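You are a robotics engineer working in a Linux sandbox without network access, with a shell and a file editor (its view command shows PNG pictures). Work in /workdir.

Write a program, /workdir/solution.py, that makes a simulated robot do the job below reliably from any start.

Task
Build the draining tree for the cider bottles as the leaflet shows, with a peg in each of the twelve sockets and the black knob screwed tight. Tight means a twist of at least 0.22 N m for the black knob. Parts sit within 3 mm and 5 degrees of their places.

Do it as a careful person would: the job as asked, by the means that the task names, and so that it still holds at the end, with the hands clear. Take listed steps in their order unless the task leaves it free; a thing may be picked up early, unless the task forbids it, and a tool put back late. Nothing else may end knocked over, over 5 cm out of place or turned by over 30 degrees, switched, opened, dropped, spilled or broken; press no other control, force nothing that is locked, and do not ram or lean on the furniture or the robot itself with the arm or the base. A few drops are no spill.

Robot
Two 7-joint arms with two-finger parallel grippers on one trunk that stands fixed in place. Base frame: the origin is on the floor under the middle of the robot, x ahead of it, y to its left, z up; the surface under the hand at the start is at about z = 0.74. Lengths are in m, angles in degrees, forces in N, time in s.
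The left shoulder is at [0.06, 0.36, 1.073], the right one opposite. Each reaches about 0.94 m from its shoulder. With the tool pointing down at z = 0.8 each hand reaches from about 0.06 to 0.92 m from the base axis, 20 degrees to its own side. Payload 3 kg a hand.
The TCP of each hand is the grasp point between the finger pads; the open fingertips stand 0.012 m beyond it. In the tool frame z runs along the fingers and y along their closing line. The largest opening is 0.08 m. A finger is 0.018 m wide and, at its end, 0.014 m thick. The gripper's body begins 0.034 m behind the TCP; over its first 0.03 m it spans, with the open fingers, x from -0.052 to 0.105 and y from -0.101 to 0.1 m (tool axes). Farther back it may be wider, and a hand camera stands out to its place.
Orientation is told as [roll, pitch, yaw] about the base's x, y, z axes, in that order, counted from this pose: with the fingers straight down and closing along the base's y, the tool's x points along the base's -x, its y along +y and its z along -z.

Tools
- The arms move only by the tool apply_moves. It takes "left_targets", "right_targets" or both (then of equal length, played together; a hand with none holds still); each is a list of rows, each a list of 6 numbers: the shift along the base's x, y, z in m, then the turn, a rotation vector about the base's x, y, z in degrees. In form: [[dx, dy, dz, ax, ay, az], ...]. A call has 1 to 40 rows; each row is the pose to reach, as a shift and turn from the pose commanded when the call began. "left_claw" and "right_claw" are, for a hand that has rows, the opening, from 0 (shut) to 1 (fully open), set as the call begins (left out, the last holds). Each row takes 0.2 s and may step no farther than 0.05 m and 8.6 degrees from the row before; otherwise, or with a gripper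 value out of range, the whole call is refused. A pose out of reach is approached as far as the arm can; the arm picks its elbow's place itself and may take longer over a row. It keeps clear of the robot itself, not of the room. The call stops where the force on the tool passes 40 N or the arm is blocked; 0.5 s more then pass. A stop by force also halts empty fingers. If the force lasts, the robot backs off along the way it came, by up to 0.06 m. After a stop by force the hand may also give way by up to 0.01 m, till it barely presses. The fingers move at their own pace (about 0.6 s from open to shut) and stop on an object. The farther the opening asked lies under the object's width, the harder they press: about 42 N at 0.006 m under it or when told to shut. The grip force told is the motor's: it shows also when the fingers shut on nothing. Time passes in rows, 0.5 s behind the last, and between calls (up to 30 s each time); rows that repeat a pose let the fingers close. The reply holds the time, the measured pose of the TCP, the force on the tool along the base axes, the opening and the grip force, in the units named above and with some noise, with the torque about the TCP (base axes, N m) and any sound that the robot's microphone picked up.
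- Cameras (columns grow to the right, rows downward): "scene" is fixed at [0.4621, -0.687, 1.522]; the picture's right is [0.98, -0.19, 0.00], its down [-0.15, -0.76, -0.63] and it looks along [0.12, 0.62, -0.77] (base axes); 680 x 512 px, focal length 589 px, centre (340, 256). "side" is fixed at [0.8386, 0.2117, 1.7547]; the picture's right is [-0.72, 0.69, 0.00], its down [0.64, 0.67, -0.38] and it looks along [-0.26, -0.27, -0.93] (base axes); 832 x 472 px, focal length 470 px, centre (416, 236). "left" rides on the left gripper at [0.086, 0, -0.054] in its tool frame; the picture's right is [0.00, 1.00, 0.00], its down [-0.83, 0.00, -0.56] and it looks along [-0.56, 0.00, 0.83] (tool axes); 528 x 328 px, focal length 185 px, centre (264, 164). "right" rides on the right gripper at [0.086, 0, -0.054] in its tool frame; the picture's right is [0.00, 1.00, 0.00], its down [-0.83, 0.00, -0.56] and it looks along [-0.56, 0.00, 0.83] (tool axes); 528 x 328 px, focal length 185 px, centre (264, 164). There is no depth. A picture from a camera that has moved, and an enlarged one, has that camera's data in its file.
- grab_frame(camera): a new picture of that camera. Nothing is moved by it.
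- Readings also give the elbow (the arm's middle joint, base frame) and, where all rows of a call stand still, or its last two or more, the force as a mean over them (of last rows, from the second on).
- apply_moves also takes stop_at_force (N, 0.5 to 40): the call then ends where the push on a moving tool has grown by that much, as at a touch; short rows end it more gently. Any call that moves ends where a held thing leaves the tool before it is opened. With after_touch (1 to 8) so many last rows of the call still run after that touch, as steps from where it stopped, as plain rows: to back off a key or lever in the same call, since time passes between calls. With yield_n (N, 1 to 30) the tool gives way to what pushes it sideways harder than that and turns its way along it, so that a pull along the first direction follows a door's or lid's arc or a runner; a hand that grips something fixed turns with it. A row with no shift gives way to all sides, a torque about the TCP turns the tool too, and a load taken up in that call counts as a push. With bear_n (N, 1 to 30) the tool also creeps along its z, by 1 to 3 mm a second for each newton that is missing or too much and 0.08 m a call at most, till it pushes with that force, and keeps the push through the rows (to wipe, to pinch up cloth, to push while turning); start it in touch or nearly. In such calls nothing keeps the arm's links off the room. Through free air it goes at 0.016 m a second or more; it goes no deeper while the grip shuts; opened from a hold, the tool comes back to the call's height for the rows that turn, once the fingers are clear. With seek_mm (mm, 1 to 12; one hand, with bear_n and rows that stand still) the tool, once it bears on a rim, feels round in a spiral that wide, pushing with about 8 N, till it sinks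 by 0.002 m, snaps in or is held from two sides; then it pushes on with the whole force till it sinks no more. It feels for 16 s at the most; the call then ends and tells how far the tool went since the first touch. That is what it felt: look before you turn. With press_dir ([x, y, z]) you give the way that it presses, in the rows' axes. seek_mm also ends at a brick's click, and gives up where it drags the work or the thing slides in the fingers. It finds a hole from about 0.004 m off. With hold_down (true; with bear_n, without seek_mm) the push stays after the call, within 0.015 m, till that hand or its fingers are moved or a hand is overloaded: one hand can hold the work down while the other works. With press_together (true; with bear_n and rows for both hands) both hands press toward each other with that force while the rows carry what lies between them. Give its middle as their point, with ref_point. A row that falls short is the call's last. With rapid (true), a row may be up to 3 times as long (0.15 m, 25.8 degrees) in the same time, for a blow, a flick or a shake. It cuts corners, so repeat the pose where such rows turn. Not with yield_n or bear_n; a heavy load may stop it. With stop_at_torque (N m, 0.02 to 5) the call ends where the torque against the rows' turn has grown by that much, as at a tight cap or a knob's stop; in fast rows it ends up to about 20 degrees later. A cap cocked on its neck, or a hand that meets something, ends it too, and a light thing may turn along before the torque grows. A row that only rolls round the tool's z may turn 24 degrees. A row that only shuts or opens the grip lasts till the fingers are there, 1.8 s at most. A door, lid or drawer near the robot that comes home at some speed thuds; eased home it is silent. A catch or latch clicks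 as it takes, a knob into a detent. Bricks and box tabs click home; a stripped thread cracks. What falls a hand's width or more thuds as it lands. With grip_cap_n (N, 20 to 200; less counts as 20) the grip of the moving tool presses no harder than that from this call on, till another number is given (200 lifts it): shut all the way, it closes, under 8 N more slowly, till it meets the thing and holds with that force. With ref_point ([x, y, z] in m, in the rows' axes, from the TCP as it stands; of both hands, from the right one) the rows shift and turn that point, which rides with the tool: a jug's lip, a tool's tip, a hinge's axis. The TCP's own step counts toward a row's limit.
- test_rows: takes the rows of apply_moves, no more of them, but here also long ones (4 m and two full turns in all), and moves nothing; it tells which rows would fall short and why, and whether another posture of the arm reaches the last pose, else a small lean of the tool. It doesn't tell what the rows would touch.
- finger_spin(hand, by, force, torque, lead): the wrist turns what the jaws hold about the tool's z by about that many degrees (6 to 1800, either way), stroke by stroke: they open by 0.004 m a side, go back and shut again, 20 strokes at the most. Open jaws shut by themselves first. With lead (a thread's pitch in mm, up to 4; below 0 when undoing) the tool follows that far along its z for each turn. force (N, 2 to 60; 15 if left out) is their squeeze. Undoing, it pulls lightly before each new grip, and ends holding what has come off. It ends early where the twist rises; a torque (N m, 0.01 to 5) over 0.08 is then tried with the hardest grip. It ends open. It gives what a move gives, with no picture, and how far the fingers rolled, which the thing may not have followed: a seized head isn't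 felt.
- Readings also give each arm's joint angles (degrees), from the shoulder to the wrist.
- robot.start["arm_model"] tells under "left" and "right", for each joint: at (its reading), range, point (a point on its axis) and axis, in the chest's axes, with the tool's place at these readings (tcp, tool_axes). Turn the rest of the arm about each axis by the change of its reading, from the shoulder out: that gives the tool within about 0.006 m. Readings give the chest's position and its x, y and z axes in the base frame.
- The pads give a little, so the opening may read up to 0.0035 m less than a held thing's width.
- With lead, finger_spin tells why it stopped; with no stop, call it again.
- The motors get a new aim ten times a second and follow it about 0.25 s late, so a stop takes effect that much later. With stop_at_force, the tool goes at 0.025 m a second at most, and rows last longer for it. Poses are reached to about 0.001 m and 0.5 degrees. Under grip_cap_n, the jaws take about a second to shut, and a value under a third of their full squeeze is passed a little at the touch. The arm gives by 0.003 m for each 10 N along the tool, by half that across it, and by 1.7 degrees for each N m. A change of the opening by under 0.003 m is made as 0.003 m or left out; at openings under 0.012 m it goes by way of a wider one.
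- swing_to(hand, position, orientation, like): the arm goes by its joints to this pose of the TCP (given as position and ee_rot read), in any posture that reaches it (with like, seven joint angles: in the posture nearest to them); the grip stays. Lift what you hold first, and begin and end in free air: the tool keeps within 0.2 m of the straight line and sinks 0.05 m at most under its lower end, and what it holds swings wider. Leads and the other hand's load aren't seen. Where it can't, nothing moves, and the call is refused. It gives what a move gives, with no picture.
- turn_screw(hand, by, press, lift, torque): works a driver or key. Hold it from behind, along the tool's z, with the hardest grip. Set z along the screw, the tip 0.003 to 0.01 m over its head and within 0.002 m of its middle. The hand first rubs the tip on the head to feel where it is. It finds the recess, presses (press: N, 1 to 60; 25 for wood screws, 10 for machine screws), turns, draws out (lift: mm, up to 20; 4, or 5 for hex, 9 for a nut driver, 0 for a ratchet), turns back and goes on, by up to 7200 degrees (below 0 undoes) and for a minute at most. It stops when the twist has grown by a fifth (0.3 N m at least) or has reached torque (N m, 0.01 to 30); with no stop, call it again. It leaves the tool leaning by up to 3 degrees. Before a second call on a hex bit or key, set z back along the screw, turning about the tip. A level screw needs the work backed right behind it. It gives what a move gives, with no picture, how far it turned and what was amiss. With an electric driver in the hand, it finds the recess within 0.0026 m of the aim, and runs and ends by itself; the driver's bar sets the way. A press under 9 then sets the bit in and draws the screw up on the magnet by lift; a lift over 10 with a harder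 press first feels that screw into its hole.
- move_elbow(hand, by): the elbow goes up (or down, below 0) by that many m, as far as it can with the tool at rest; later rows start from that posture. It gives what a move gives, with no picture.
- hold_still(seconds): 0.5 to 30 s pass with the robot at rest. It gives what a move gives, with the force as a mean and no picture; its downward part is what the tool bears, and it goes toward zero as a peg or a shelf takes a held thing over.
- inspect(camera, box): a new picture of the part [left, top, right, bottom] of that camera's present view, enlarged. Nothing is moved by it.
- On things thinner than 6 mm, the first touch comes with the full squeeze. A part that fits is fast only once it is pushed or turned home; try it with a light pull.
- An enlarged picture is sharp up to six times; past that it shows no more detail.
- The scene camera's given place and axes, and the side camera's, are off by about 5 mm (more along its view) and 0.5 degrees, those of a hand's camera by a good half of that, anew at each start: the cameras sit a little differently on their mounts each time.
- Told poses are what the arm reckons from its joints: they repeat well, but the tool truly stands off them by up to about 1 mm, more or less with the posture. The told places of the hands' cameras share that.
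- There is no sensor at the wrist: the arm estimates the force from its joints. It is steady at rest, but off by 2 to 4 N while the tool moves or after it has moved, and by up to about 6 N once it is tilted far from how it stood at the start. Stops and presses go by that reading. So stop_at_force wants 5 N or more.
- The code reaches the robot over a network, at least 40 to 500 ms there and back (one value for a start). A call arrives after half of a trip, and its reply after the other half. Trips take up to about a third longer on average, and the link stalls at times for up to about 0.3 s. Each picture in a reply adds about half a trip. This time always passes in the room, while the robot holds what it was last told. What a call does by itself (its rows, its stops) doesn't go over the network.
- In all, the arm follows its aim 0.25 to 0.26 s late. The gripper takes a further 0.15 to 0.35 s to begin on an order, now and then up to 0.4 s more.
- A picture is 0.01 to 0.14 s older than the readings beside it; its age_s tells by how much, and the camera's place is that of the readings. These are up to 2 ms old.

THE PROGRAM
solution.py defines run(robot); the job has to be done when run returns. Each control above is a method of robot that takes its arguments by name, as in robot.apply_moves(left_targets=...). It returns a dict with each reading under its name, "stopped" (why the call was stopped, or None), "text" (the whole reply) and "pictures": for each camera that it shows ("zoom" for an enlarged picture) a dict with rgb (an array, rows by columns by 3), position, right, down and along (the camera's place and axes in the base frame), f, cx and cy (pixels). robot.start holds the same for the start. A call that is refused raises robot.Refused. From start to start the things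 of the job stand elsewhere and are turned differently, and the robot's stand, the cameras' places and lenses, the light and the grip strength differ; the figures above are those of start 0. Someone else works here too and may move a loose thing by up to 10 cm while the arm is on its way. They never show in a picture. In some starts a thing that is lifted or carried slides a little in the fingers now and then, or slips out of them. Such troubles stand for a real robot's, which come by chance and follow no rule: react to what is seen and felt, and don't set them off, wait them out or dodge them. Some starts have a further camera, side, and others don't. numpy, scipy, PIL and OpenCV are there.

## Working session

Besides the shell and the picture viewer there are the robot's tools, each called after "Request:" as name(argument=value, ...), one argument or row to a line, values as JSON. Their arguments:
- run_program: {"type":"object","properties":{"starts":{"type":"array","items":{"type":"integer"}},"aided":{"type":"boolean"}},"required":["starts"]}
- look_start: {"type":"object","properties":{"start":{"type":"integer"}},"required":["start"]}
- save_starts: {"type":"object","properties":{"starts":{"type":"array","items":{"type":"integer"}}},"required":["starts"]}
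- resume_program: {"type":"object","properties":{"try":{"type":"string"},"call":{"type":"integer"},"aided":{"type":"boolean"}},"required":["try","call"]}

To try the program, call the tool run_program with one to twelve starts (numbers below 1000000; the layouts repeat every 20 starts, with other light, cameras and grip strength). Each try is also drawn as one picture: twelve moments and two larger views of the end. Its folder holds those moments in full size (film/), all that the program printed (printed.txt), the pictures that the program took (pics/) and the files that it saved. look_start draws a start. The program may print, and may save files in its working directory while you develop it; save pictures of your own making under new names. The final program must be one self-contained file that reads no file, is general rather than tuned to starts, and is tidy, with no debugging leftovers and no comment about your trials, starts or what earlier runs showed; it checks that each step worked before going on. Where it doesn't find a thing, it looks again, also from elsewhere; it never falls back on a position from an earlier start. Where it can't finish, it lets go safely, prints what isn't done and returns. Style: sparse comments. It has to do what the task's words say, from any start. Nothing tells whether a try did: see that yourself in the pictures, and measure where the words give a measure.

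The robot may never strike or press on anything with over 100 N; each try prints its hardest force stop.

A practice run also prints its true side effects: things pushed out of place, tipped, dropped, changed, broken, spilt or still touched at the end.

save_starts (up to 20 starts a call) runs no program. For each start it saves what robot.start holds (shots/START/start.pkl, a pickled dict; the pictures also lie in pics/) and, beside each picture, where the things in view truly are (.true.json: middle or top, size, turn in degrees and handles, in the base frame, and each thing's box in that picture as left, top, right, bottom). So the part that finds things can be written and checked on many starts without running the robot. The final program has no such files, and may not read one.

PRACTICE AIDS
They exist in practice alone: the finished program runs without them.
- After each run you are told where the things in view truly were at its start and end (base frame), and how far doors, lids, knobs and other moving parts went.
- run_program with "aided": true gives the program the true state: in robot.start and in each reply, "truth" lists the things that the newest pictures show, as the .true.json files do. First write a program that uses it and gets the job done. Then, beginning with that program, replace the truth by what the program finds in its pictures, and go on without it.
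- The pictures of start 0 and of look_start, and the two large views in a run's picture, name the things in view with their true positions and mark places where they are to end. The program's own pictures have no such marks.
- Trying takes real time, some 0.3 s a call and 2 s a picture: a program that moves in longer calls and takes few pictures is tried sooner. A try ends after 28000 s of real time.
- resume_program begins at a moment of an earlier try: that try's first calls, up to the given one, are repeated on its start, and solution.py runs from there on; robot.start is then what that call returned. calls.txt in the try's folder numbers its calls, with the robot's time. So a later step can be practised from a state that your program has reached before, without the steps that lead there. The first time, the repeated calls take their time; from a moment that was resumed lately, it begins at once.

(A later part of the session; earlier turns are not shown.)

```bash
cd /workdir && cat src/a_math.py src/b_shapes.py
```

```text
"""Builds the bottle draining tree: hub, six pegs, spacer, hub, washer, knob, six pegs."""
from collections import namedtuple
from copy import copy
from functools import cached_property

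import cv2
import numpy as np
from numpy.linalg import inv
from scipy.ndimage import gaussian_filter1d
from scipy.sparse.csgraph import dijkstra
from scipy.spatial import cKDTree
from scipy.spatial.transform import Rotation

HANDS = ("left", "right")
UP = np.array([0.0, 0.0, 1.0])
DOWNWARD = np.diag([-1.0, 1.0, -1.0])


# ---------------------------------------------------------------- geometry

def unit(v):
    v = np.asarray(v, float)
    return v / np.maximum(np.linalg.norm(v, axis=-1, keepdims=True), 1e-12)


def norm(v):
    return np.linalg.norm(v, axis=-1)


def rot(vector):
    return Rotation.from_rotvec(np.array(vector, float), degrees=True).as_matrix()


def rotvec(R):
    return Rotation.from_matrix(R).as_rotvec(degrees=True)


def pose(p=(0, 0, 0), R=np.eye(3)):
    T = np.eye(4)
    T[:3, :3], T[:3, 3] = R, p
    return T


def apply(T, points):
    return np.asarray(points, float) @ T[:3, :3].T + T[:3, 3]


def spin(angle):
    return pose(R=rot([0, 0, angle]))


def rise(height):
    return pose([0, 0, height])


def tool(heading, tilt):
    """Fingers lean by tilt toward heading; a positive tilt lowers the camera's side."""
    return rot([0, 0, heading]) @ rot([0, -tilt, 0]) @ DOWNWARD


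def yaw_of(T):
    return np.degrees(np.arctan2(T[1, 0], T[0, 0]))


def lean_of(T):
    return np.degrees(np.arccos(np.clip(T[2, 2], -1, 1)))


def level(T, z):
    return pose([T[0, 3], T[1, 3], z]) @ spin(yaw_of(T))


def along(direction, distances):
    """Shifts by each of the distances, as poses."""
    return np.array([pose(np.asarray(direction) * d) for d in distances])


def wrap(angle, period):
    return (angle + period / 2) % period - period / 2


# ---------------------------------------------------------------- colours

def ramp(value, low, high):
    return np.clip((value - low) / (high - low), 0, 1)


def excess(rgb, a, b):
    return (rgb[..., a] - rgb[..., b]) / (rgb[..., a] + rgb[..., b] + 10)


def red(rgb):
    return ramp(excess(rgb, 0, 1), 0.16, 0.3)


def yellow(rgb):
    return ramp(excess(rgb, 1, 2) - 1.3 * np.abs(excess(rgb, 0, 1)), 0.06, 0.14)


def blue(rgb):
    return ramp(excess(rgb, 2, 1), 0.075, 0.13)


def black(rgb):
    return ramp(rgb.max(-1), 125, 80) * ramp(np.abs(excess(rgb, 0, 2)), 0.14, 0.07)


def dark(rgb):
    return ramp(rgb.max(-1), 110, 50)


def warm(rgb):
    return ramp(excess(rgb, 0, 2), -0.08, 0.02) * ramp(rgb[..., 0], 35, 70)


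def enamel(rgb):
    return np.maximum(warm(rgb), ramp(rgb[..., 0], 120, 145))


def wood(rgb):
    return ramp(excess(rgb, 0, 2), 0.07, 0.15) * (1 - red(rgb))


def red_or_wood(rgb):
    return np.maximum(red(rgb), wood(rgb))


def table_colour(rgb):
    return ramp(excess(rgb, 2, 0), 0.03, 0.08)


def any_colour(rgb):
    return np.ones(rgb.shape[:-1], np.float32)


# ---------------------------------------------------------------- shapes

class Shape:
    """A union of cylinders (end, end, radius), boxes (low, high) and bare edges (end, end, way inward).

    alike tells how much the shape's colour just outside an edge speaks against that edge,
    rough how far the true edge may lie from the shape's.
    """

    def __init__(self, colour, cylinders=(), boxes=(), edges=(), spacing=0.0015, alike=1.0, rough=0.0005):
        self.colour, self.spacing, self.alike, self.rough = colour, spacing, alike, rough
        self.edges = np.array(edges, float)
        self.cylinders = [(np.array(a, float), np.array(b, float), r) for a, b, r in cylinders]
        self.boxes = [(np.array(a, float), np.array(b, float)) for a, b in boxes]

    @cached_property
    def middle(self):
        return (self.balls[:, :3].min(0) + self.balls[:, :3].max(0)) / 2

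    @cached_property
    def radius(self):
        return (norm(self.balls[:, :3] - self.middle) + self.balls[:, 3]).max() + 0.001

    @cached_property
    def balls(self):
        """Rows of (x, y, z, radius) that stand for the shape as an obstacle."""
        rows = []
        for a, b, r in self.cylinders:
            axis, length = unit(b - a), norm(b - a)
            e1 = unit(np.cross(axis, [0.3, 1, 0]))
            t = np.linspace(0, 2 * np.pi, int(1000 * r) + 2, endpoint=False)[:, None]
            ring = r * (np.cos(t) * e1 + np.sin(t) * np.cross(axis, e1))
            steps = int(length / 0.007) + 2
            if r < 0.01:
                rows += [[*(a + d * axis), r] for d in np.linspace(r, length - r, steps)]
            for centre in np.linspace(a, b, 2 if r < 0.01 else steps):
                rows += [[*p, 0] for p in centre + ring]
        for low, high in self.boxes:
            ticks = [np.linspace(a, b, int((b - a) / (4 * self.spacing)) + 2) for a, b in zip(low, high)]
            rows += [[*p, 0] for p in np.stack(np.meshgrid(*ticks), -1).reshape(-1, 3)]
        return np.array(rows)

    def hits(self, eye, rays):
        """Distance at which each ray enters the shape."""
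        first = np.full(len(rays), np.inf)
        for a, b, r in self.cylinders:
            axis, w = unit(b - a), eye - a
            h, rate = w @ axis, rays @ axis + 1e-12
            square, half = np.maximum(1 - rate ** 2, 1e-12), rays @ w - rate * h
            root = np.sqrt(np.maximum(half ** 2 - square * (w @ w - h * h - r * r), 0))
            caps = np.stack([-h / rate, (norm(b - a) - h) / rate])
            enter = np.maximum((-half - root) / square, caps.min(0))
            leave = np.minimum((-half + root) / square, caps.max(0))
            first = np.where((enter < leave) & (leave > 0), np.minimum(first, enter), first)
        for low, high in self.boxes:
            t = (np.stack([low, high])[:, None] - eye) / (rays + 1e-12)
            enter, leave = t.min(0).max(1), t.max(0).min(1)
            first = np.where((enter < leave) & (leave > 0), np.minimum(first, enter), first)
        return first

    def outline(self, eye):
        """Points of the silhouette seen from eye, and the way outward at each."""
        points, tangents, inner = [], [], []

        def line(a, b, inside):
            n = np.clip(int(norm(b - a) / self.spacing), 1, 24)
            points.append(a + (np.arange(n)[:, None] + 0.5) / n * (b - a))
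            tangents.append(np.tile(b - a, (n, 1)))
            inner.append(points[-1] + inside)

        for a, b, r in self.cylinders:
            axis = unit(b - a)
            w = eye - a - (eye - a) @ axis * axis + 1e-9
            e1 = unit(w)
            e2 = np.cross(axis, e1)
            c = min(r / norm(w), 1)
            for side in (1, -1):
                out = r * (c * e1 + side * np.sqrt(1 - c * c) * e2)
                line(a + out, b + out, -out)
            t = np.linspace(0, 2 * np.pi, int(2 * np.pi * r / self.spacing) + 6, endpoint=False)[:, None]
            for end in (a, b):
                points.append(end + r * (np.cos(t) * e1 + np.sin(t) * e2))
                tangents.append(np.cos(t) * e2 - np.sin(t) * e1)
                inner.append(np.tile(end, (len(t), 1)))
        for low, high in self.boxes:
            for k, i, j in np.ndindex(3, 2, 2):
                a = low + (high - low) * np.roll([0, i, j], k)
                b = low + (high - low) * np.roll([1, i, j], k)
                line(a, b, (low + high - a - b) / 2)
        solid = sum(map(len, points))
        for edge in self.edges:
            line(*edge)
        points, tangents, inner = map(np.vstack, (points, tangents, inner))
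        out = unit(np.cross(tangents, points - eye))
        out *= np.sign(((points - inner) * out).sum(1, keepdims=True))
        keep = np.isinf(self.hits(eye, unit(points + 0.0002 * out - eye)))
        keep &= np.isinf(self.hits(eye, unit(points + 0.001 * out - eye)))
        keep[solid:] = True
        return points[keep], out[keep]


def upright(*steps):
    return [((0, 0, low), (0, 0, high), r) for low, high, r in steps]


TABLE = 0.74
BOSS_TOP, SHOULDER, ROD_TOP = 0.030, 0.2125, 0.232
DISH_FLOOR, BLOCK = 0.0078, np.array([0.07, 0.044, 0.03])
BLOCK_TOP = BLOCK * [[1, 1, 1], [-1, 1, 1], [-1, -1, 1], [1, -1, 1]]
PEG_LENGTH, SOCKET_DEPTH = 0.11, 0.030
HEIGHTS = {"hub": 0.066, "spacer": 0.045, "washer": 0.010, "knob": 0.034}
LEAFLET_LEAN = pose(R=rot([0, 28.5, 0]))
SOCKETS = [spin(60 * k) @ pose([0.0363, 0, 0.0342], rot([0, 35, 0])) for k in range(6)]
HOLES = [pose([x, y, 0.004]) for x in (-0.048, 0, 0.048) for y in (-0.024, 0.024)]

SHAPES = {
    "hub": Shape(red, upright((0, 0.066, 0.0129), (0, 0.005, 0.025))
                 + [(apply(S, [0, 0, -0.034]), S[:3, 3], 0.0083) for S in SOCKETS]),
    "spacer": Shape(blue, upright((0, 0.045, 0.013))),
    "washer": Shape(yellow, upright((0, 0.010, 0.017))),
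    "knob": Shape(black, upright((0, 0.0192, 0.0119), (0.0192, 0.0318, 0.0194), (0.0318, 0.034, 0.017)), rough=0.0011),
    "peg": Shape(wood, upright((0.0017, 0.1083, 0.005), (0, PEG_LENGTH, 0.0037)), alike=0.6),
    "dish": Shape(enamel, upright((0.021, 0.022, 0.1088)), spacing=0.005),
    "rod": Shape(any_colour, upright((BOSS_TOP, SHOULDER, 0.006), (SHOULDER, 0.2315, 0.004)), alike=0),
    "boss": Shape(enamel, upright((DISH_FLOOR, BOSS_TOP, 0.018))),
    "block": Shape(wood, boxes=[(BLOCK * [-1, -1, 0], BLOCK)], spacing=0.003,
                   edges=[(a, b, (a + b) * [-1, -1, 0]) for a, b in zip(BLOCK_TOP, np.roll(BLOCK_TOP, 1, 0))]),
    "leaflet": Shape(warm, boxes=[((-0.001, -0.21, 0), (0.001, 0.21, 0.3))], spacing=0.005),
}
MOUTH = Shape(dark, upright((-0.0001, 0, 0.0062)), spacing=0.0007)


def mirrored(boxes):
    return boxes + [((a[0], -b[1], a[2]), (b[0], -a[1], b[2])) for a, b in boxes]


PAD_CORNERS = np.array([[8.7, 0, 9.0], [8.7, 9.33, 9.0], [8.7, 9.33, -6.05],
                        [8.7, 8.17, -6.05], [-8.7, 8.17, -6.05], [-8.7, 0, -6.05]]) / 1000


def pads(gap):
    """The straight edges of the black finger pads, as the hand camera sees them."""
    edges = []
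    for side in (1, -1):
        c = (PAD_CORNERS + [0, gap / 2, 0]) * [1, side, 1]
        for i, inward in ((0, (0, 0, -1)), (1, (0, -side, 0)), (3, (0, -side, 0)), (4, (1, 0, 0))):
            edges.append((0.88 * c[i] + 0.12 * c[i + 1], 0.12 * c[i] + 0.88 * c[i + 1], inward))
    return Shape(black, edges=edges, spacing=0.0005)


def gripper(gap):
    y = gap / 2
    fingers = [((-0.009, y, -0.006), (0.009, y + 0.014, 0.012)),
               ((-0.0105, y + 0.005, -0.02), (0.0105, y + 0.022, -0.006)),
               ((-0.0105, y, -0.036), (0.0105, y + 0.027, -0.02))]
    body = [((-0.021, -0.102, -0.11), (0.021, 0.102, -0.034)),
            ((-0.052, -0.015, -0.081), (-0.021, 0.015, -0.044)),
            ((0.021, -0.009, -0.102), (0.078, 0.009, -0.064)),
            ((-0.046, -0.046, -0.26), (0.046, 0.046, -0.105)),
            ((-0.04, -0.1, -0.155), (0.04, 0.1, -0.1))]
    return Shape(any_colour, boxes=mirrored(fingers) + body, spacing=0.05)


Body = namedtuple("Body", "shape T")


class Thing:
    """Something on the table. base is what carries it; askew tells that it doesn't simply stand upright."""

    def __init__(self, kind, T, base=None):
        self.kind, self.shape, self.T, self.base = kind, SHAPES[kind], T, base
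        self.askew = self.lost = False
        self.tries, self.dismissed = 0, []

    @property
    def bottom(self):
        """The thing that stands on the table and carries this one."""
        return self.base.bottom if self.base else self

    @property
    def points(self):
        return apply(self.T, self.shape.balls[:, :3])

    @property
    def middle(self):
        return apply(self.T, self.shape.middle)

    def balls_at(self, T):
        return np.column_stack([apply(T, self.shape.balls[:, :3]), self.shape.balls[:, 3]])


def with_pegs(hub, pegs):
    """One shape for a hub and the pegs in it."""
    cylinders = [(*apply(inv(hub.T) @ peg.T, [a, b]), r) for peg in pegs for a, b, r in peg.shape.cylinders]
    return Shape(red_or_wood, hub.shape.cylinders + cylinders, alike=0.6) if pegs else hub.shape


def floor_under(points, things):
    """Height of the table, the dish or the block under each point."""
    floor = np.full(points.shape[:-1], TABLE)
    for thing in things:
        if thing.kind in ("dish", "block") and not thing.lost:
            local = apply(inv(thing.T), points)[..., :2]
            if thing.kind == "dish":
                floor += np.interp(norm(local), [0.095, 0.104, 0.108, 0.109], [DISH_FLOOR, 0.02, 0.02, 0])
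            else:
                floor += BLOCK[2] * (np.abs(local) < BLOCK[:2]).all(-1)
    return floor
```

```bash
cd /workdir && cat src/c_vision.py src/d_fallen.py
```

```text
# ---------------------------------------------------------------- pictures

EDGE_BIAS = 0.5


class View:
    """A picture with its camera's pose, and the bodies that may hide things in it."""

    def __init__(self, picture, camera, gain=1.0, blockers=()):
        self.rgb = np.asarray(picture["rgb"], np.float32) * np.float32(gain)
        self.f, self.centre = picture["f"], np.array([picture["cx"], picture["cy"]])
        self.size = np.array(self.rgb.shape[1::-1])
        self.camera, self.eye, self.blockers = camera, camera[:3, 3], list(blockers)
        self.smooth, self.maps = cv2.GaussianBlur(self.rgb, (0, 0), 0.8), {}

    def project(self, points):
        q = (points - self.eye) @ self.camera[:3, :3]
        return self.centre + self.f * q[..., :2] / np.maximum(q[..., 2:], 1e-4)

    def ray(self, pixels):
        return unit((pixels - self.centre) / self.f @ self.camera[:3, :2].T + self.camera[:3, 2])

    def ground(self, pixels, z):
        rays = self.ray(pixels)
        return self.eye + rays * (z - self.eye[2]) / np.minimum(rays[..., 2:], -1e-3)

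    def inside(self, pixels, border=0):
        return ((pixels > border) & (pixels < self.size - border)).all(-1)

    def sees(self, points):
        seen = self.inside(self.project(points), 3)
        rays, distance = unit(points - self.eye), norm(points - self.eye)
        for body in self.blockers:
            eye = apply(inv(body.T), self.eye)
            local = rays @ body.T[:3, :3]
            near = seen & (norm(np.cross(local, body.shape.middle - eye)) < body.shape.radius)
            if near.any():
                seen[near] = body.shape.hits(eye, local[near]) > distance[near]
        return seen

    def overlooks(self, points):
        """Whether the camera looks down on the points steeply enough to tell their place."""
        return unit(self.eye - points)[..., 2] > 0.45

    def without(self, *things):
        view = copy(self)
        view.blockers = [b for b in self.blockers if not any(b is t for t in things)]
        return view

    def colour_map(self, colour):
        if colour not in self.maps:
            self.maps[colour] = colour(self.smooth).astype(np.float32)
        return self.maps[colour]

    def outline(self, shape, T):
        points, out = shape.outline(apply(inv(T), self.eye))
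        seen = self.sees(apply(T, points + 0.001 * out)) & self.sees(apply(T, points - 0.001 * out))
        return points[seen], out[seen]

    def lattice(self):
        return np.stack(np.meshgrid(*[np.arange(2, n, 4.0) for n in self.size]), -1)

    def coverage(self, colour):
        """The colour map, and which of its pixels aren't hidden."""
        points = self.ground(self.lattice(), TABLE + 0.002)
        seen = self.sees(points.reshape(-1, 3)).reshape(points.shape[:2])
        return self.colour_map(colour), cv2.resize(seen.astype(np.float32), tuple(self.size))


def sample(image, pixels):
    pixels = np.clip(pixels - 0.5, -10, 5000).astype(np.float32)
    return cv2.remap(image, pixels[..., 0], pixels[..., 1], cv2.INTER_LINEAR, borderMode=cv2.BORDER_REPLICATE)


def contrast(a, b):
    """From 0 to 1: how plainly two colours differ."""
    difference = np.square(a - b).sum(-1)
    return difference / (difference + np.square(0.04 * (a + b).sum(-1) / 2 + 5))


def vote(views, shape, T, shifts, band):
    """For each shift of the pose: how well the shape's colour ends in an edge at its outline."""
    total, count = np.zeros(len(shifts)), 0
    for view in views:
        points, out = view.outline(shape, T)
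        if len(points):
            every = slice(None, None, 1 + len(points) // 170)
            inner, outer = (view.project(apply(T, (points + b * out)[every]) + shifts[:, None]) for b in (-band, band))
            colour = view.colour_map(shape.colour)
            edge = contrast(sample(view.smooth, inner), sample(view.smooth, outer))
            total += (sample(colour, inner) * (1 + edge) - shape.alike * sample(colour, outer)).sum(1) / 2
            count += inner.shape[1]
    return total / (count + 10)


def sweep(views, shape, poses, shifts, band=0.002, penalty=0.0):
    """The best of the poses and shifts, and its vote."""
    votes = np.array([vote(views, shape, T, shifts, band) for T in poses]) - penalty
    i, j = np.unravel_index(votes.argmax(), votes.shape)
    return pose(shifts[j]) @ poses[i], votes[i, j]


def grid(reach, step, a=(1, 0, 0), b=(0, 1, 0)):
    t = np.arange(-round(reach / step), round(reach / step) + 1) * step
    return (t[:, None, None] * np.array(a) + t[None, :, None] * np.array(b)).reshape(-1, 3)


def find_edges(view, shape, pixels, normals, reach):
    """How far along each normal the shape's edge lies, and whether there is one."""
    step, pad = 0.5, 8
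    t = np.arange(-int(reach / step) - pad, int(reach / step) + pad + 1) * step
    lines = pixels[:, None] + t[:, None] * normals[:, None]
    across = normals[:, None, ::-1] * [1, -1]
    profile = sum(sample(view.rgb, lines + k * across) for k in (-1.2, 0, 1.2)) / 3
    slope = norm(gaussian_filter1d(profile, 1.0 / step, axis=1, order=1)) / step
    colour = shape.colour(gaussian_filter1d(profile, 0.7 / step, axis=1))
    score = np.sqrt(slope) * (0.3 + 0.7 * np.maximum(np.roll(colour, 5, 1) - shape.alike * np.roll(colour, -5, 1), 0))
    score *= (slope >= np.roll(slope, 1, 1)) & (slope > np.roll(slope, -1, 1)) & (slope > 1.5)
    score *= 1 - 0.5 * (t / t[-1]) ** 2
    i, j = np.arange(len(pixels)), score[:, pad:-pad].argmax(1) + pad
    a, b, c = slope[i, j - 1], slope[i, j], slope[i, j + 1]
    return t[j] + step * 0.5 * (a - c) / np.minimum(a - 2 * b + c, -1e-6), score[i, j] > 0.5


def fit(views, parts, sigma, frame, reaches=(0.003, 0.002, 0.001, 0.0006)):
    """Moves the (shape, pose) parts as one, about frame, till their outlines lie on the edges.

    sigma tells how far they may shift (m) and turn (degrees). All edges may also seem a little wider
    or narrower. Returns the motion and the share of the visible outline that lies on an edge.
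    """
    def motion(z):
        return frame @ pose(z[:3] * sigma[:3], rot(z[3:] * sigma[3:])) @ inv(frame)

    sigma, z = np.array(sigma, float), np.zeros(6)
    for reach in reaches:
        M, nudged = motion(z), [motion(z + 1e-3 * e) for e in np.eye(6)]
        gaps, slopes, slack, wanted = [], [], [], 0
        for view in views:
            for shape, T in parts:
                points, out = view.outline(shape, M @ T)
                if len(points) == 0:
                    continue
                pixels = view.project(apply(M @ T, points))
                normals = unit(view.project(apply(M @ T, points + 1e-4 * out)) - pixels)
                scale = view.f / np.median(norm(apply(M @ T, points) - view.eye))
                offset, found = find_edges(view, shape, pixels, normals, max(2.0, reach * scale))
                moved = np.stack([view.project(apply(N @ T, points)) - pixels for N in nudged], 2)
                slopes.append((moved * normals[..., None]).sum(1)[found] / 1e-3)
                gaps.append(offset[found])
                slack.append(np.full(found.sum(), max(1.0, shape.rough * scale)))
                wanted += len(points)
        if sum(map(len, gaps)) < 8:
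            return M, 0.0
        gaps, J, slack = np.concatenate(gaps), np.vstack(slopes), np.concatenate(slack)
        J, z, step = np.column_stack([J, np.full(len(J), EDGE_BIAS)]), np.append(z, 0), np.zeros(7)
        for _ in range(8):
            error = J @ step - gaps
            spread = max(0.4, 1.48 * np.median(np.abs(error)))
            weight = 1 / (1 + (error / (1.5 * spread)) ** 2) ** 2 / (8 * spread ** 2)
            step = np.linalg.solve(J.T @ (weight[:, None] * J) + np.eye(7), J.T @ (weight * gaps) - z)
        z = (z + step)[:6]
    return motion(z), (np.abs(J @ step - gaps) < slack).sum() / max(wanted, 30)


MOUNT = pose([0.086, 0, -0.054], rot([0, -34.2, 0]) @ rot([0, 0, 90]))


def mount_from_pads(picture, gap, gain):
    """The hand camera's pose in the tool frame, and how well the finger pads bear it out."""
    view = View(picture, MOUNT, gain)
    flat = grid(0.01, 0.001, MOUNT[:3, 0], MOUNT[:3, 1])
    shifts = np.vstack([flat + d * MOUNT[:3, 2] for d in np.arange(-0.012, 0.0121, 0.0015)])
    T, _ = sweep([view], pads(gap), [np.eye(4)], shifts, 0.001)
    M, share = fit([view], [(pads(gap), T)], [0.003] * 3 + [0.2] * 3, MOUNT, (0.0015, 0.001, 0.0006, 0.0005))
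    return inv(M @ T) @ MOUNT, share


# ---------------------------------------------------------------- searching the table

CELL = 0.004
FLOOR = np.stack(np.meshgrid(np.arange(0.15, 1.2, CELL), np.arange(-0.8, 0.85, CELL), [0.0], indexing="ij"), -1)[:, :, 0]
TABLE_COLOUR = np.array([85.0, 105.0, 118.0])
TABLE_SIZE = np.array([0.7, 1.25])

# height and radius of the patch of colour, yaws to try, width of the band across the outline
Looks = namedtuple("Looks", "height radius yaws band")
LOOKS = {
    "dish": Looks(0.02, 0.105, [0], 0.006),
    "block": Looks(0.03, 0.05, range(0, 180, 6), 0.004),
    "hub": Looks(0.03, 0.03, range(0, 60, 10), 0.003),
    "spacer": Looks(0.025, 0.014, [0], 0.003),
    "washer": Looks(0.008, 0.016, [0], 0.003),
    "knob": Looks(0.025, 0.019, [0], 0.003),
}


def white_balance(view):
    points = grid(0.2, 0.02, (1, 0, 0), (0, 2, 0)) + [0.65, 0, TABLE]
    rgb = sample(view.rgb, view.project(points[view.sees(points)])[None])[0]
    cool = excess(rgb, 2, 0)
    return TABLE_COLOUR / np.median(rgb[cool >= np.median(cool)], 0)


def plan_view(views, colour, height):
    """The colour's strength over the table's cells, as far as the views show them."""
    total, weight = 0, 1e-3
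    for view in views:
        pixels = view.project(FLOOR + (TABLE + height) * UP)
        strength, seen = (sample(m, pixels) for m in view.coverage(colour))
        seen *= view.inside(pixels)
        total, weight = total + strength * seen, weight + seen
    return total / weight


def table_bounds(views):
    top = plan_view(views, table_colour, 0) > 0.5
    rows, columns = (np.flatnonzero(n > 0.08 * n.max()) for n in (top.sum(1), top.sum(0)))
    low, high = FLOOR[rows[0], columns[0], :2], FLOOR[rows[-1], columns[-1], :2]
    return low, np.maximum(high, low + TABLE_SIZE)


def patches(views, colour, height, radius, allowed, count):
    """Centres of the strongest patches of that colour and size."""
    strength = plan_view(views, colour, height).astype(np.float32)
    sigma = 0.6 * radius / CELL
    peaks = cv2.GaussianBlur(strength, (0, 0), sigma) - cv2.GaussianBlur(strength, (0, 0), 1.7 * sigma)
    peaks *= allowed
    for _ in range(count):
        best = np.unravel_index(peaks.argmax(), peaks.shape)
        if peaks[best] < 0.03:
            return
        yield FLOOR[best] + TABLE * UP
        peaks *= norm(FLOOR - FLOOR[best]) > 1.2 * radius


def search(views, kind, allowed, count=5):
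    """Places where a thing of that kind may stand, as (vote, pose), the likeliest first."""
    shape, looks, found = SHAPES[kind], LOOKS[kind], []
    for centre in patches(views, shape.colour, looks.height, looks.radius, allowed, count):
        shifts = grid(0.012 + looks.radius / 3, looks.band * 0.7)
        T, score = sweep(views, shape, [pose(centre) @ spin(a) for a in looks.yaws], shifts, looks.band)
        found.append((score, T))
    return sorted(found, key=lambda f: -f[0])


def search_leaflet(views, far_edge):
    found, shape = [], SHAPES["leaflet"]
    for x in far_edge - np.array([0.18, 0.3, 0.42]):
        for y in np.arange(-0.36, 0.4, 0.12):
            poses = [pose([x, y, TABLE]) @ spin(a) @ LEAFLET_LEAN for a in range(-20, 21, 5)]
            found.append(sweep(views, shape, poses, grid(0.06, 0.012), 0.012))
    T = max(found, key=lambda f: f[1])[0]
    return sweep(views, shape, [T @ inv(LEAFLET_LEAN) @ spin(a) @ LEAFLET_LEAN for a in range(-4, 5)],
                 grid(0.024, 0.004), 0.004)


# ---------------------------------------------------------------- searching for fallen parts

RESTING_LEANS = {"hub": (0, 25, 66, 125, 180), "spacer": (0, 90), "washer": (0, 25, 90), "knob": (0, 70, 90, 180)}
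LOOSELY = [0.003, 0.003, 0.003, 6, 6, 6]
CLOSELY = [0.002, 0.002, 0.002, 0.6, 0.6, 0.6]
NARROWLY = [0.0007, 0.0007, 0.0007, 0.5, 0.5, 0.5]


def lying(kind, lean, roll=0):
    """The pose of a part that leans by that much, with its middle over the origin and its lowest point at zero."""
    shape = SHAPES[kind]
    T = pose(R=rot([0, lean, 0])) @ spin(roll) @ pose(-shape.middle)
    return rise(-(apply(T, shape.balls[:, :3])[:, 2] - shape.balls[:, 3]).min()) @ T


def floors(things):
    return [t for t in things if t.kind in ("dish", "block")]


def open_ground(view, things):
    """Which pixels show the table, the dish or the top of a block, with a margin."""
    pixels = view.lattice()
    points = view.ground(pixels, TABLE + BLOCK[2] + 0.001)
    low = floor_under(points, things) < TABLE + BLOCK[2]
    points[low] = view.ground(pixels[low], TABLE + 0.002)
    seen = view.without(*[t for t in things if t.kind == "dish"]).sees(points.reshape(-1, 3)).reshape(low.shape)
    margin = int(0.0055 * view.f / (view.eye[2] - TABLE)) + 1
    return cv2.erode(cv2.resize(seen.astype(np.float32), tuple(view.size)), np.ones((2 * margin + 1,) * 2))


def bar_vote(view, shown, centres, axes):
    """For each centre and axis: how well a wooden bar of a peg's width and length is borne out."""
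    points = centres[:, None] + np.arange(-0.07, 0.071, 0.01)[:, None] * axes[:, None]
    across, pixels = unit(np.cross(axes, centres - view.eye))[:, None], view.project(points)
    a, b, c, d = (sample(view.smooth, view.project(points + s * across)) for s in (-0.0075, -0.0025, 0.0025, 0.0075))
    seen = sample(shown, pixels) * view.inside(pixels)
    bar = seen * wood((b + c) / 2) * np.minimum(contrast(a, b), contrast(c, d)) + 0.25 * (1 - seen)
    return bar @ np.pad(np.ones(11), 2, constant_values=-0.7) / 11


def bars(view, shown, allowed, count):
    """The ends of the plainest wooden bars over the allowed cells, as pixels."""
    cells = FLOOR + (TABLE + 0.012) * UP
    pixels = view.project(cells)
    cells = cells[allowed & (sample(view.colour_map(wood) * shown, pixels) > 0.5) & view.inside(pixels)][:30000]
    if len(cells) == 0:
        return
    axes = np.array([spin(a)[:3, 0] for a in range(0, 180, 5)])
    votes = np.array([bar_vote(view, shown, cells, np.tile(axis, (len(cells), 1))) for axis in axes])
    for _ in range(count):
        i, j = np.unravel_index(votes.argmax(), votes.shape)
        yield view.project(cells[j] + np.outer([-0.05, 0.05], axes[i]))
        offset = cells - cells[j]
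        votes[np.ix_(np.abs(axes @ axes[i]) > 0.9, (norm(offset) < 0.06) & (norm(np.cross(offset, axes[i])) < 0.01))] = 0


def fallen_pegs(views, allowed, things):
    """Poses that a fallen peg may have, as (vote, pose). Each bar in the last view is tried at many heights."""
    shown = [open_ground(view, things) for view in views]
    heights = TABLE + np.arange(0.005, 0.06, 0.003)
    for ends in bars(views[-1], shown[-1], allowed, 12):
        a, b = (views[-1].ground(end, heights[:, None]) for end in ends)
        axes = unit(b[None] - a[:, None]).reshape(-1, 3)
        centres = ((a[:, None] + b[None]).reshape(-1, 1, 3) / 2
                   + np.arange(-0.03, 0.031, 0.005)[:, None] * axes[:, None]).reshape(-1, 3)
        axes = np.repeat(axes, 13, 0)
        points = centres[:, None] + np.linspace(-0.05, 0.05, 21)[:, None] * axes[:, None]
        air = points[..., 2] - floor_under(points, things) - 0.005
        votes = np.mean([bar_vote(view, s, centres, axes) for view, s in zip(views, shown)], 0)
        votes -= 30 * np.maximum(-air.min(1) - 0.002, 0) + 4 * np.maximum(air[:, :11].min(1), air[:, 10:].min(1)).clip(0)
        k = votes.argmax()
        level_axis = unit(np.cross(UP, axes[k]))
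        R = np.column_stack([np.cross(level_axis, axes[k]), level_axis, axes[k]])
        yield votes[k], pose(centres[k], R) @ rise(-PEG_LENGTH / 2)


def fallen_parts(views, kind, allowed, things):
    """Poses that a fallen part may have, as (vote, pose): the best for each way of lying."""
    shape, looks = SHAPES[kind], LOOKS[kind]
    views = [view.without(*floors(things)) for view in views]
    for centre in patches(views, shape.colour, looks.height, looks.radius, allowed, 4):
        shifts = grid(0.012 + looks.radius / 3, 0.003)
        shifts[:, 2] = floor_under(centre + shifts, things) - TABLE
        for lean in RESTING_LEANS[kind]:
            headings = range(0, 360, 20) if lean % 180 else looks.yaws
            poses = [pose(centre) @ spin(a) @ lying(kind, lean, 30) for a in headings]
            T, score = sweep(views, shape, poses, shifts, looks.band)
            yield score, T


def search_fallen(views, kind, allowed, things):
    found = fallen_pegs(views, allowed, things) if kind == "peg" else fallen_parts(views, kind, allowed, things)
    return sorted(found, key=lambda f: -f[0])


def fit_freely(views, shape, poses, sigma=LOOSELY):
    """Fits from each of the poses in all six ways. Returns the best pose and how well the views bear it out."""
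    results = []
    for T in poses:
        T = fit(views, [(shape, T)], sigma, pose(apply(T, shape.middle)))[0] @ T
        shares = [fit([view], [(shape, T)], NARROWLY, pose(apply(T, shape.middle)), (0.0015, 0.0006))[1] for view in views]
        results.append((T, np.mean(shares)))
    return max(results, key=lambda r: r[1])


def rest_on_floor(shape, T, things):
    """Takes up small errors of a fitted pose: the part neither floats nor sinks in, and lies flat if it nearly does."""
    middle, axis = apply(T, shape.middle), T[:3, 2]
    for flat in (unit(axis * [1, 1, 0]), np.sign(axis[2]) * UP):
        if flat @ axis > np.cos(np.radians(3 if shape is SHAPES["peg"] else 7)):
            T = pose(middle, rot(np.degrees(np.cross(axis, flat))) @ T[:3, :3]) @ pose(-shape.middle)
    points = apply(T, shape.balls[:, :3])
    air = (points[:, 2] - shape.balls[:, 3] - floor_under(points, things)).min()
    return rise(-air) @ T if abs(air) < 0.004 else T
```

```bash
cd /workdir && cat src/k_kin.py src/l_plan.py src/m_hand.py
```

```text
# ---------------------------------------------------------------- arm model

STRAIGHT_ELBOW = 26
LINK_RADIUS = 0.075
FOREARM_BULGE = np.array([0.035, 0.045, 0.055, 0.06])


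class Chain:
    """Kinematics of one arm, for many postures at once (degrees). Near the shunned ones something went wrong."""

    def __init__(self, start, name):
        model = start["arm_model"][name]
        chest = pose(start["chest position"], np.array(start["chest axes"]).T)
        self.side, self.at = 1 if name == "left" else -1, np.array(model["at"])
        self.low, self.high = np.array(model["range"]).T
        self.low[3] = STRAIGHT_ELBOW
        self.points = apply(chest, model["point"])
        self.axes = unit(np.array(model["axis"]) @ chest[:3, :3].T)
        self.cross = np.array([np.cross(np.eye(3), a) for a in self.axes])
        axes = Rotation.from_matrix(np.array(model["tool_axes"]).T).as_matrix()
        self.tcp = chest @ pose(model["tcp"], axes)
        self.shunned = []

    def forward(self, q):
        angle = np.radians(q - self.at)[..., None, None]
        R, t = np.tile(np.eye(3), (len(q), 1, 1)), np.zeros((len(q), 3))
        points, axes = [], []
        for j, K in enumerate(self.cross):
            points.append(R @ self.points[j] + t)
            axes.append(R @ self.axes[j])
            R = R @ (np.eye(3) + np.sin(angle[:, j]) * K + (1 - np.cos(angle[:, j])) * (K @ K))
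            t = points[-1] - R @ self.points[j]
        T = np.tile(np.eye(4), (len(q), 1, 1))
        T[:, :3, :3], T[:, :3, 3] = R, t
        return T @ self.tcp, np.stack(points, 1), np.stack(axes, 1)

    def solve(self, targets, q, rounds=30, ease=0.0):
        """Postures for the targets from the seeds q, and which of them get there."""
        q = np.array(q, float)
        weight = np.array([1, 1, 1, 0.25, 0.25, 0.25])
        for k in range(rounds + 1):
            T, points, axes = self.forward(q)
            turn = Rotation.from_matrix(targets[:, :3, :3] @ T[:, :3, :3].swapaxes(1, 2)).as_rotvec()
            error = np.hstack([targets[:, :3, 3] - T[:, :3, 3], turn]) * weight
            if k == rounds:
                return q, norm(error) < 0.001
            J = np.concatenate([np.cross(axes, T[:, None, :3, 3] - points), axes], 2) * weight
            back = J @ inv(J.swapaxes(1, 2) @ J + 2e-4 * np.eye(6))
            step = np.degrees(back @ error[..., None])[..., 0]
            if ease and k < rounds - 4:
                pull = ease * self.relief(q)
                step += pull - (back @ (pull[:, None] @ J).swapaxes(1, 2))[..., 0]
            step /= np.maximum(1, np.abs(step).max(1, keepdims=True) / 25)
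            q = np.clip(q + step, self.low + 1, self.high - 1)

    def margin(self, q):
        return np.minimum(q - self.low, self.high - q).min(-1)

    def relief(self, q):
        away = np.maximum(0, 30 - (q - self.low)) - np.maximum(0, 30 - (self.high - q))
        return away - q * [0, 0, 0.4, 0, 0.1, 0, 0]

    def links(self, q):
        """Centres of balls of LINK_RADIUS from the elbow to the last joint."""
        _, joints, axes = self.forward(q)
        forearm = np.linspace(joints[:, 3], joints[:, 5], 7, axis=1)
        bulge = forearm[:, 3:] - self.side * FOREARM_BULGE[:, None] * axes[:, None, 5]
        return np.concatenate([forearm, bulge, joints[:, 5:].mean(1, keepdims=True)], 1)


def read_pose(reading, name):
    R = Rotation.from_euler("xyz", reading[name + "_ee_rot"], degrees=True).as_matrix()
    return pose(reading[name + "_position"], R @ DOWNWARD)


# ---------------------------------------------------------------- planning

CAMERA_BOX = (pose([0.092, 0, -0.064], MOUNT[:3, :3]), np.full(3, 0.0125))
CORNERS = np.array(list(np.ndindex(2, 2, 2))) * 2 - 1
FAR = 0.03
SAFE_HEIGHT = 1.14


class Room:
    """The obstacles for one arm."""

    def __init__(self, things, robot=((0, 0, 0, 0),), far_edge=np.inf):
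        balls = [t.balls_at(t.T) + [0, 0, 0, 0.008 * (t.kind == "leaflet")] for t in things]
        self.robot, self.balls = np.array(robot), np.vstack(balls + [robot])
        self.tree, self.floors, self.far_edge = cKDTree(self.balls[:, :3]), floors(things), far_edge

    def around(self, centres, radius):
        """Free space round balls with these centres, least over the last but one axis."""
        distance, nearest = self.tree.query(centres, distance_upper_bound=np.max(radius) + 2 * FAR)
        free = distance - np.append(self.balls[:, 3], 0)[nearest]
        free = np.minimum(free, (norm(centres[..., None, :] - self.robot[:, :3]) - self.robot[:, 3]).min(-1))
        free = np.minimum(free, np.minimum(centres[..., 2] - TABLE, self.far_edge + 0.04 - centres[..., 0]))
        return np.minimum((free - radius).min(-1), FAR)

    def tool_space(self, poses, gap):
        """Free space round the gripper at each pose: for the fingers, and for the rest."""
        boxes = [(pose((a + b) / 2), (b - a) / 2) for a, b in gripper(gap).boxes] + [CAMERA_BOX]
        near = self.balls[cKDTree(poses[:, :3, 3]).query(self.balls[:, :3])[0] < 0.4]
        local = (near[:, :3] - poses[:, None, :3, 3]) @ poses[:, :3, :3]
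        slack = near[:, 3] + FAR
        which, ball = np.nonzero((np.abs(local[..., 0] - 0.027) < 0.083 + slack)
                                 & (np.abs(local[..., 1]) < 0.102 + slack) & (local[..., 2] < 0.012 + slack))
        local, free = local[which, ball], np.full((len(boxes), len(poses)), FAR)
        for row, (B, half) in zip(free, boxes):
            beyond = np.abs(apply(inv(B), local)) - half
            np.minimum.at(row, which, norm(np.maximum(beyond, 0)) - near[ball, 3])
            corners = apply(B, CORNERS * half) @ poses[:, :3, :3].swapaxes(1, 2) + poses[:, None, :3, 3]
            air = corners[..., 2] - floor_under(corners, self.floors)
            row[:] = np.minimum(row, np.minimum(air, self.far_edge + 0.04 - corners[..., 0]).min(1))
        return free[:6].min(0), free[6:].min(0)

    def load_space(self, poses, load):
        """Free space round balls that ride with the tool."""
        return self.around(load[:, :3] @ poses[:, :3, :3].swapaxes(1, 2) + poses[:, None, :3, 3], load[:, 3])

    def space(self, chain, postures, gap, load=None):
        """Free space round the arm, the gripper and its load."""
        poses = chain.forward(postures)[0]
        free = np.minimum(np.minimum(*self.tool_space(poses, gap)), self.around(chain.links(postures), LINK_RADIUS))
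        return free if load is None else np.minimum(free, self.load_space(poses, load))


def rate_strokes(chain, now, room, strokes, gap):
    """Cost of each straight stroke (a row of tool poses), and the posture in which to begin it."""
    count, steps = strokes.shape[:2]
    result, postures = np.full(count, np.inf), np.zeros((count, 7))
    cost, free = np.zeros(count), np.arange(count)
    for k in reversed(range(steps)):
        fingers, body = room.tool_space(strokes[free, k], gap)
        cost[free] = np.maximum(cost[free], 150 * np.maximum(0.015 - body, 0) + 300 * np.maximum(0.005 - fingers, 0))
        free = free[(fingers > 0.001) & (body > 0.0025)]
        if len(free) == 0:
            return result, postures
    seeds = np.array([[0, 15, 0, 100, 0, 70, wrist] for wrist in (-150, -45, 60)], float)
    index = np.repeat(free, len(seeds))
    first, reached = chain.solve(strokes[index, 0], np.tile(seeds, (len(free), 1)), 24, ease=0.3)
    q, strain = first, np.zeros(len(index))
    for k in range(steps):
        previous = q
        q, ok = chain.solve(strokes[index, k], q, 4)
        links = room.around(chain.links(q), LINK_RADIUS)
        reached &= ok & (links > 0.01) & (chain.margin(q) > 5) & (np.abs(q - previous).max(1) < 30)
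        strain = np.maximum(strain, np.maximum(22 - chain.margin(q), 0) ** 2 / 100 + 50 * (FAR - links))
    total = cost[index] + strain + np.abs(first - now).max(1) / 250 + np.abs(first[:, 2]) / 80
    total += sum(4 * (np.abs(first - q).max(1) < 20) for q in chain.shunned)
    total = np.where(reached, total, np.inf).reshape(len(free), -1)
    result[free] = total.min(1)
    postures[free] = first.reshape(len(free), -1, 7)[np.arange(len(free)), total.argmin(1)]
    return result, postures


def ladder(chain, q, direction):
    """Postures that take the tool from q along direction, as far as the arm reaches."""
    T, rungs = chain.forward(q[None])[0], [q]
    for distance in (0.04, 0.09, 0.15, 0.22, 0.3):
        rungs.append(chain.solve(pose(distance * direction) @ T, rungs[-1][None], 8)[0][0])
    return rungs[1:]


def joint_line(a, b, step=2.0):
    return np.linspace(a, b, int(np.abs(b - a).max() / step) + 3)


def route(chain, space, start, goal, rest):
    """Postures that lead to goal along straight lines of the joints. space has a column for each group of obstacles."""
    def passable(i, j, step):
        """Where start or goal are tighter than the clearance, the space has to grow on the way from them."""
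        line = joint_line(stops[i], stops[j], step)
        gain = growth * np.linspace([0], [np.abs(stops[j] - stops[i]).max()], len(line))
        return (space(line) > np.minimum(clearance, np.minimum(tight[i] + gain, tight[j] + gain[::-1]))).all()

    stops = [start, goal, rest]
    for q in (start, goal):
        rungs = ladder(chain, q, UP)
        stops += rungs + ladder(chain, q, -chain.forward(q[None])[0][0, :3, 2])[:3]
        stops += [np.append(r[:6], goal[6] if q is start else start[6]) for r in rungs[2::2]]
    scatter = np.random.default_rng(0).normal(0, 15, (16, 7))
    stops = np.vstack([stops, np.linspace(start, goal, 16) * 0.7 + 0.3 * rest + scatter])
    stops = np.clip(stops, chain.low, chain.high)
    free = space(stops)
    tight = np.vstack([0.9 * free[:2] - 0.001, np.full_like(free[2:], np.inf)])
    for clearance, growth in ((0.022, 0.0007), (0.014, 0.0003), (0.007, 0)):
        usable, checked = np.append([True, True], free[2:].min(1) > clearance), set()
        costs = (np.abs(stops[:, None] - stops).max(2) + 40) * np.outer(usable, usable)
        while (previous := dijkstra(costs, indices=0, return_predecessors=True)[1])[1] >= 0:
            way = [1]
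            while way[0] != 0:
                way.insert(0, previous[way[0]])
            for step, leg in [(step, leg) for step in (4, 0.8) for leg in zip(way, way[1:])]:
                if (step, leg) not in checked and not passable(*leg, step):
                    costs[leg] = 0
                    break
                checked.add((step, leg))
            else:
                return stops[way[1:]]
    return None


# width between the pads; height of the grasp point on the standing part, and tilts of the tool to try;
# heights at which a fallen part may be taken from the side, and heights at which it may just be pinched
Grasp = namedtuple("Grasp", "width height tilts sideways pinched")
GRASPS = {
    "hub": Grasp(0.026, 0.056, (0, 15, -15, 30, 45, 55), (0.058,), (0.058, 0.008)),
    "spacer": Grasp(0.026, 0.039, (0, 15, -15, 30, -30, 45), (0.035, 0.025), (0.0225, 0.01, 0.035)),
    "washer": Grasp(0.034, 0.0, (0, 15, -15, 30), (0.005, 0.016), (0.005,)),
    "knob": Grasp(0.039, 0.022, (0, 15, -15, 30), (0.0255, 0.016), (0.022,)),
    "peg": Grasp(0.010, 0.088, (0, 15, 30, -15, 45, -30, 60), (0.088, 0.1, 0.072, 0.055), np.linspace(0.01, 0.1, 7)),
}
SIDEWAYS_TILTS = (60, -60, 45, -45, 75, -75, 90, -90, 105, -105, 120, -120, 135, -135)
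PINCH_TILTS = (0, 15, -15, 25, -25, 35, -35, 45, -45, 50, 55)
CLEARANCE = 0.015
SHUT = 0.005
HOVER = 0.04
LEAD = 0.025
TURNS = np.arange(0, 360, 15)

# T is the tool's pose in the frame of the part, or None for a mere pinch, in which the part may turn;
# turns, if any, are the only ones about the part's axis that fit
Grip = namedtuple("Grip", "cost T width turns")
Take = namedtuple("Take", "part T turn stroke")


def opening(part, width):
    return width + (0.009 if part.askew else CLEARANCE)


def tip_depth(tilt):
    """How far the tilted fingers reach below the grasp point."""
    return 0.012 * abs(np.cos(np.radians(tilt))) + 0.009 * abs(np.sin(np.radians(tilt)))


def squared(hold):
    """A part's pose in the tool frame once the pads have turned it flat and brought it to their middle."""
    turn = Rotation.align_vectors(hold[:3, 2] * [1, 1e-6, 1], hold[:3, 2])[0].as_matrix()
    hold = pose(R=turn) @ hold
    return pose([0, -hold[1, 3], 0]) @ hold


def grips(kind, askew):
    grasp = GRASPS[kind]
    for tilt in grasp.tilts:
        height = max(grasp.height, tip_depth(tilt) + (0.0435 if kind == "hub" else 0.0015))
        back = 0.0045 if tilt > 50 and kind == "hub" else 0
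        yield Grip(abs(tilt) / 40 + 0.5 * (tilt < 0), pose([-back, 0, height], tool(0, tilt)), grasp.width, ())
    for rank, height in enumerate(grasp.sideways if askew else ()):
        for tilt in SIDEWAYS_TILTS:
            back = np.sign(tilt) * max(tip_depth(90 - tilt) + 0.002 - grasp.width / 2, 0)
            yield Grip(1 + 0.5 * rank + 0.3 * (tilt < 0), pose([-back, 0, height], tool(0, tilt)), grasp.width, ())
    for tilt in SIDEWAYS_TILTS if askew and kind == "hub" else ():
        two_sockets = pose([-np.sign(tilt) * 0.0322, 0, 0.032], tool(0, tilt))
        yield Grip(3, two_sockets, 0.052, np.arange(30, 360, 60))


def approaches(part, goal, rod_top):
    """Strokes that end at goal: from above, and for a fallen part also along the fingers."""
    on_rod = norm((part.middle - rod_top)[:2]) < 0.01
    top = max(TABLE + 0.15 - goal[2, 3], HOVER + 0.01, on_rod * (rod_top[2] + LEAD - part.points[:, 2].min()))
    for axis in [UP, -goal[:3, 2]] if part.askew and not on_rod and lean_of(goal) < 170 else [UP]:
        yield along(axis, np.linspace(top, 0, 11 if part.askew else 5)) @ goal


def direction(stroke):
    return unit((stroke[0] - stroke[-1])[:3, 3])


def takes(part, grip, step, rod_top):
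    """Ways to take the part in that grip: its pose (either way up, if that is all one), a turn, the way in."""
    ends = [part.T]
    if part.kind in ("peg", "spacer", "washer"):
        ends.append(part.T @ pose(2 * part.shape.middle, rot([180, 0, 0])))
    for T in ends:
        steepest = (5 < lean_of(T) < 175) * np.degrees(np.arctan2(T[2, 1], T[2, 0]))
        for turn in grip.turns if len(grip.turns) else steepest + np.arange(0, 360, step):
            goal = T @ spin(turn) @ grip.T
            if goal[2, 2] < -0.49 and abs(goal[2, 1]) < 0.4:
                yield from (Take(part, T, turn, stroke) for stroke in approaches(part, goal, rod_top))


def proper_choices(parts, rod_top):
    for grip in grips(parts[0].kind, parts[0].askew):
        yield grip, [way for part in parts for way in takes(part, grip, 15 if len(parts) < 3 else 30, rod_top)]


def pinch_choices(part, rod_top, things):
    """Any way to get the fingers round a fallen part, just to move it elsewhere."""
    grasp = GRASPS[part.kind]
    centres = apply(part.T, np.outer(grasp.pinched, UP))
    for tilt in PINCH_TILTS:
        heights = np.maximum(centres[:, 2], floor_under(centres, things) + tip_depth(tilt) + 0.002)
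        goals = [pose([*c[:2], z], tool(heading, tilt)) for c, z in zip(centres, heights) for heading in range(0, 360, 10)]
        ways = [Take(part, part.T, 0, stroke) for goal in goals for stroke in approaches(part, goal, rod_top)]
        for extra in (0, 0.011, 0.022):
            yield Grip(150 * extra, None, grasp.width + extra, ()), ways


def place_strokes(seat, grip, turns, entry, last):
    """The part comes along the seat's axis from entry plus the lead down to last."""
    heights = along(UP, np.linspace(entry + LEAD, last, 4 + int((entry - last) / 0.04)))
    return np.array([seat @ spin(a) @ heights @ grip for a in turns])


def lowest_on_rod(rod, seat, grip, gap):
    """How near to its seat the part can be taken before the rod meets the gripper."""
    heights = np.arange(0.24, -0.001, -0.002)
    blocked = Room([rod]).tool_space(seat @ along(UP, heights) @ grip, gap)[1] < 0.003
    return heights[blocked.argmax() - 1] if blocked.any() else 0.0


# ---------------------------------------------------------------- one hand

class Trouble(Exception):
    """A step went otherwise than planned."""


class Hand:
    def __init__(self, robot, name, reading):
        self.robot, self.name, self.reading = robot, name, reading
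        self.chain = Chain(robot.start, name)
        self.side = self.chain.side
        self.lens = robot.start["pictures"][name]
        self.mount, self.gain = MOUNT, 1.0
        self.held = self.hold = self.taken_at = None
        self.rest = self.posture_for(pose([0.4, 0.36 * self.side, 1.2], DOWNWARD))
        self.parking = self.posture_for(pose([0.27, 0.62 * self.side, 1.16], tool(30 * self.side, 0)))

    @property
    def T(self):
        return read_pose(self.reading, self.name)

    @property
    def q(self):
        return np.array(self.reading[self.name + "_joint angles"], float)

    @property
    def gap(self):
        return self.reading[self.name + "_finger_gap"]

    @property
    def parked(self):
        return np.abs(self.q - self.parking).max() < 20

    def posture_for(self, T):
        q, reached = self.chain.solve(T[None], [[0, 15, 0, 100, 0, 70, 0]], 40, ease=0.3)
        return q[0] if reached[0] else None

    def call(self, control, **arguments):
        reply = getattr(self.robot, control)(**arguments)
        self.reading.update(reply)
        part = self.held
        if part:
            part.T = self.T @ self.hold
            if self.gap < SHUT or "left the tool" in (reply["stopped"] or ""):
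                self.release()
                part.lost = True
                raise Trouble(f"the {part.kind} has slipped out of the fingers")
        return reply

    def follow(self, poses, force=None):
        """Leads the tool through the poses; with a force, only till it touches something."""
        T = self.T
        rows = [[*(P[:3, 3] - T[:3, 3]).tolist(), *rotvec(P[:3, :3] @ T[:3, :3].T).tolist()] for P in poses]
        guard = {"stop_at_force": force} if force else {}
        stopped = self.call("apply_moves", **{self.name + "_targets": rows}, **guard)["stopped"]
        if not force if stopped else norm((self.T - poses[-1])[:3, 3]) > 0.01:
            raise Trouble("the hand didn't get where it was sent")

    def move(self, goal):
        self.follow(straight(self.T, goal, 0.025))

    def slide(self, goal, axis, force=None):
        """Steps onto the line through goal along axis, then goes down that line."""
        height = (self.T[:3, 3] - goal[:3, 3]) @ axis
        onto = pose(axis * height) @ goal
        self.follow(straight(self.T, onto, 0.01) + straight(onto, goal, max(0.003, abs(height) / 32)), force)

    def open(self, gap):
        self.call("apply_moves", **{self.name + "_targets": [[0] * 6], self.name + "_claw": min(gap / 0.08, 1)})

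    def take(self, part, grip):
        self.open(0)
        if not (SHUT if grip.T is None else grip.width - 0.005) < self.gap < grip.width + 0.004:
            self.open(opening(part, grip.width))
            part.lost = True
            raise Trouble(f"the fingers didn't shut on the {part.kind}")
        hold = inv(self.T) @ part.T
        flat = grip.T is not None or abs(self.gap - GRASPS[part.kind].width) < 0.004
        self.held, self.hold, self.taken_at = part, squared(hold) if flat else hold, part.T
        part.base, part.askew = None, True

    def release(self):
        self.held = None
        self.open(self.gap + CLEARANCE)

    def swing(self, goal):
        """Goes to a posture along the straight line of the joints, in as many legs as keep the tool to that line."""
        line = joint_line(self.q, goal)
        poses, first = self.chain.forward(line)[0], 0
        while first < len(line) - 1:
            last = next(k for k in range(len(line) - 1, first, -1) if nearly_straight(poses[first:k + 1, :3, 3]))
            self.leg(line[last], poses[first:last + 1])
            first = last

    def leg(self, goal, poses):
        angles = Rotation.from_matrix(poses[-1, :3, :3] @ DOWNWARD).as_euler("xyz", degrees=True)
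        try:
            self.call("swing_to", hand=self.name, position=poses[-1, :3, 3].tolist(),
                      orientation=angles.tolist(), like=goal.tolist())
        except self.robot.Refused:
            rows = [P for a, b in zip([self.T, *poses[1:]], poses[1:]) for P in straight(a, b, 0.04)]
            for k in range(0, len(rows), 8):
                self.follow(rows[k:k + 8])
        if np.abs(self.T - poses[-1]).max() > 0.03:
            raise Trouble("the arm didn't get where it was sent")

    def camera(self):
        return self.T @ self.mount

    def picture(self, points=None, margin=0.01):
        """The whole view, or the part of it round the points."""
        if points is None:
            return self.call("grab_frame", camera=self.name)["pictures"][self.name]
        view = View(self.lens, self.camera())
        pixels = view.project(points)
        border = view.f * margin / norm(points - view.eye).min()
        low, high = pixels.min(0) - border, pixels.max(0) + border
        half = np.minimum(max(((high - low) / view.size).max(), 1 / 6), 1) * view.size / 2
        centre = np.clip((low + high) / 2, half, view.size - half)
        return self.enlarge(centre - half, centre + half)

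    def enlarge(self, low, high):
        box = np.round([*low, *high]).astype(int).tolist()
        return self.call("inspect", camera=self.name, box=box)["pictures"]["zoom"]

    def panorama(self):
        """The whole view at twice the detail, joined from its four quarters."""
        whole = self.picture()
        rgb = cv2.resize(np.asarray(whole["rgb"], np.float32), None, fx=2, fy=2)
        h, w = whole["rgb"].shape[:2]
        for i, j in np.ndindex(2, 2):
            tile = self.enlarge((i * w / 2, j * h / 2), ((i + 1) * w / 2, (j + 1) * h / 2))["rgb"]
            quarter = rgb[j * h:(j + 1) * h, i * w:(i + 1) * w]
            quarter[:] = cv2.resize(tile, (w, h)) * quarter.mean((0, 1)) / tile.mean((0, 1))
        return {"rgb": rgb, **{key: 2 * whole[key] for key in ("f", "cx", "cy")}}


def nearly_straight(path):
    bulge = norm(path - np.linspace(path[0], path[-1], len(path))).max()
    return bulge < 0.14 and path[:, 2].min() > min(path[0, 2], path[-1, 2]) - 0.035


def straight(a, b, step):
    shift, turn = b[:3, 3] - a[:3, 3], rotvec(b[:3, :3] @ a[:3, :3].T)
    n = int(max(norm(shift) / step, norm(turn) / 6)) + 1
    return [pose(a[:3, 3] + shift * k / n, rot(turn * k / n) @ a[:3, :3]) for k in range(1, n + 1)]
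```

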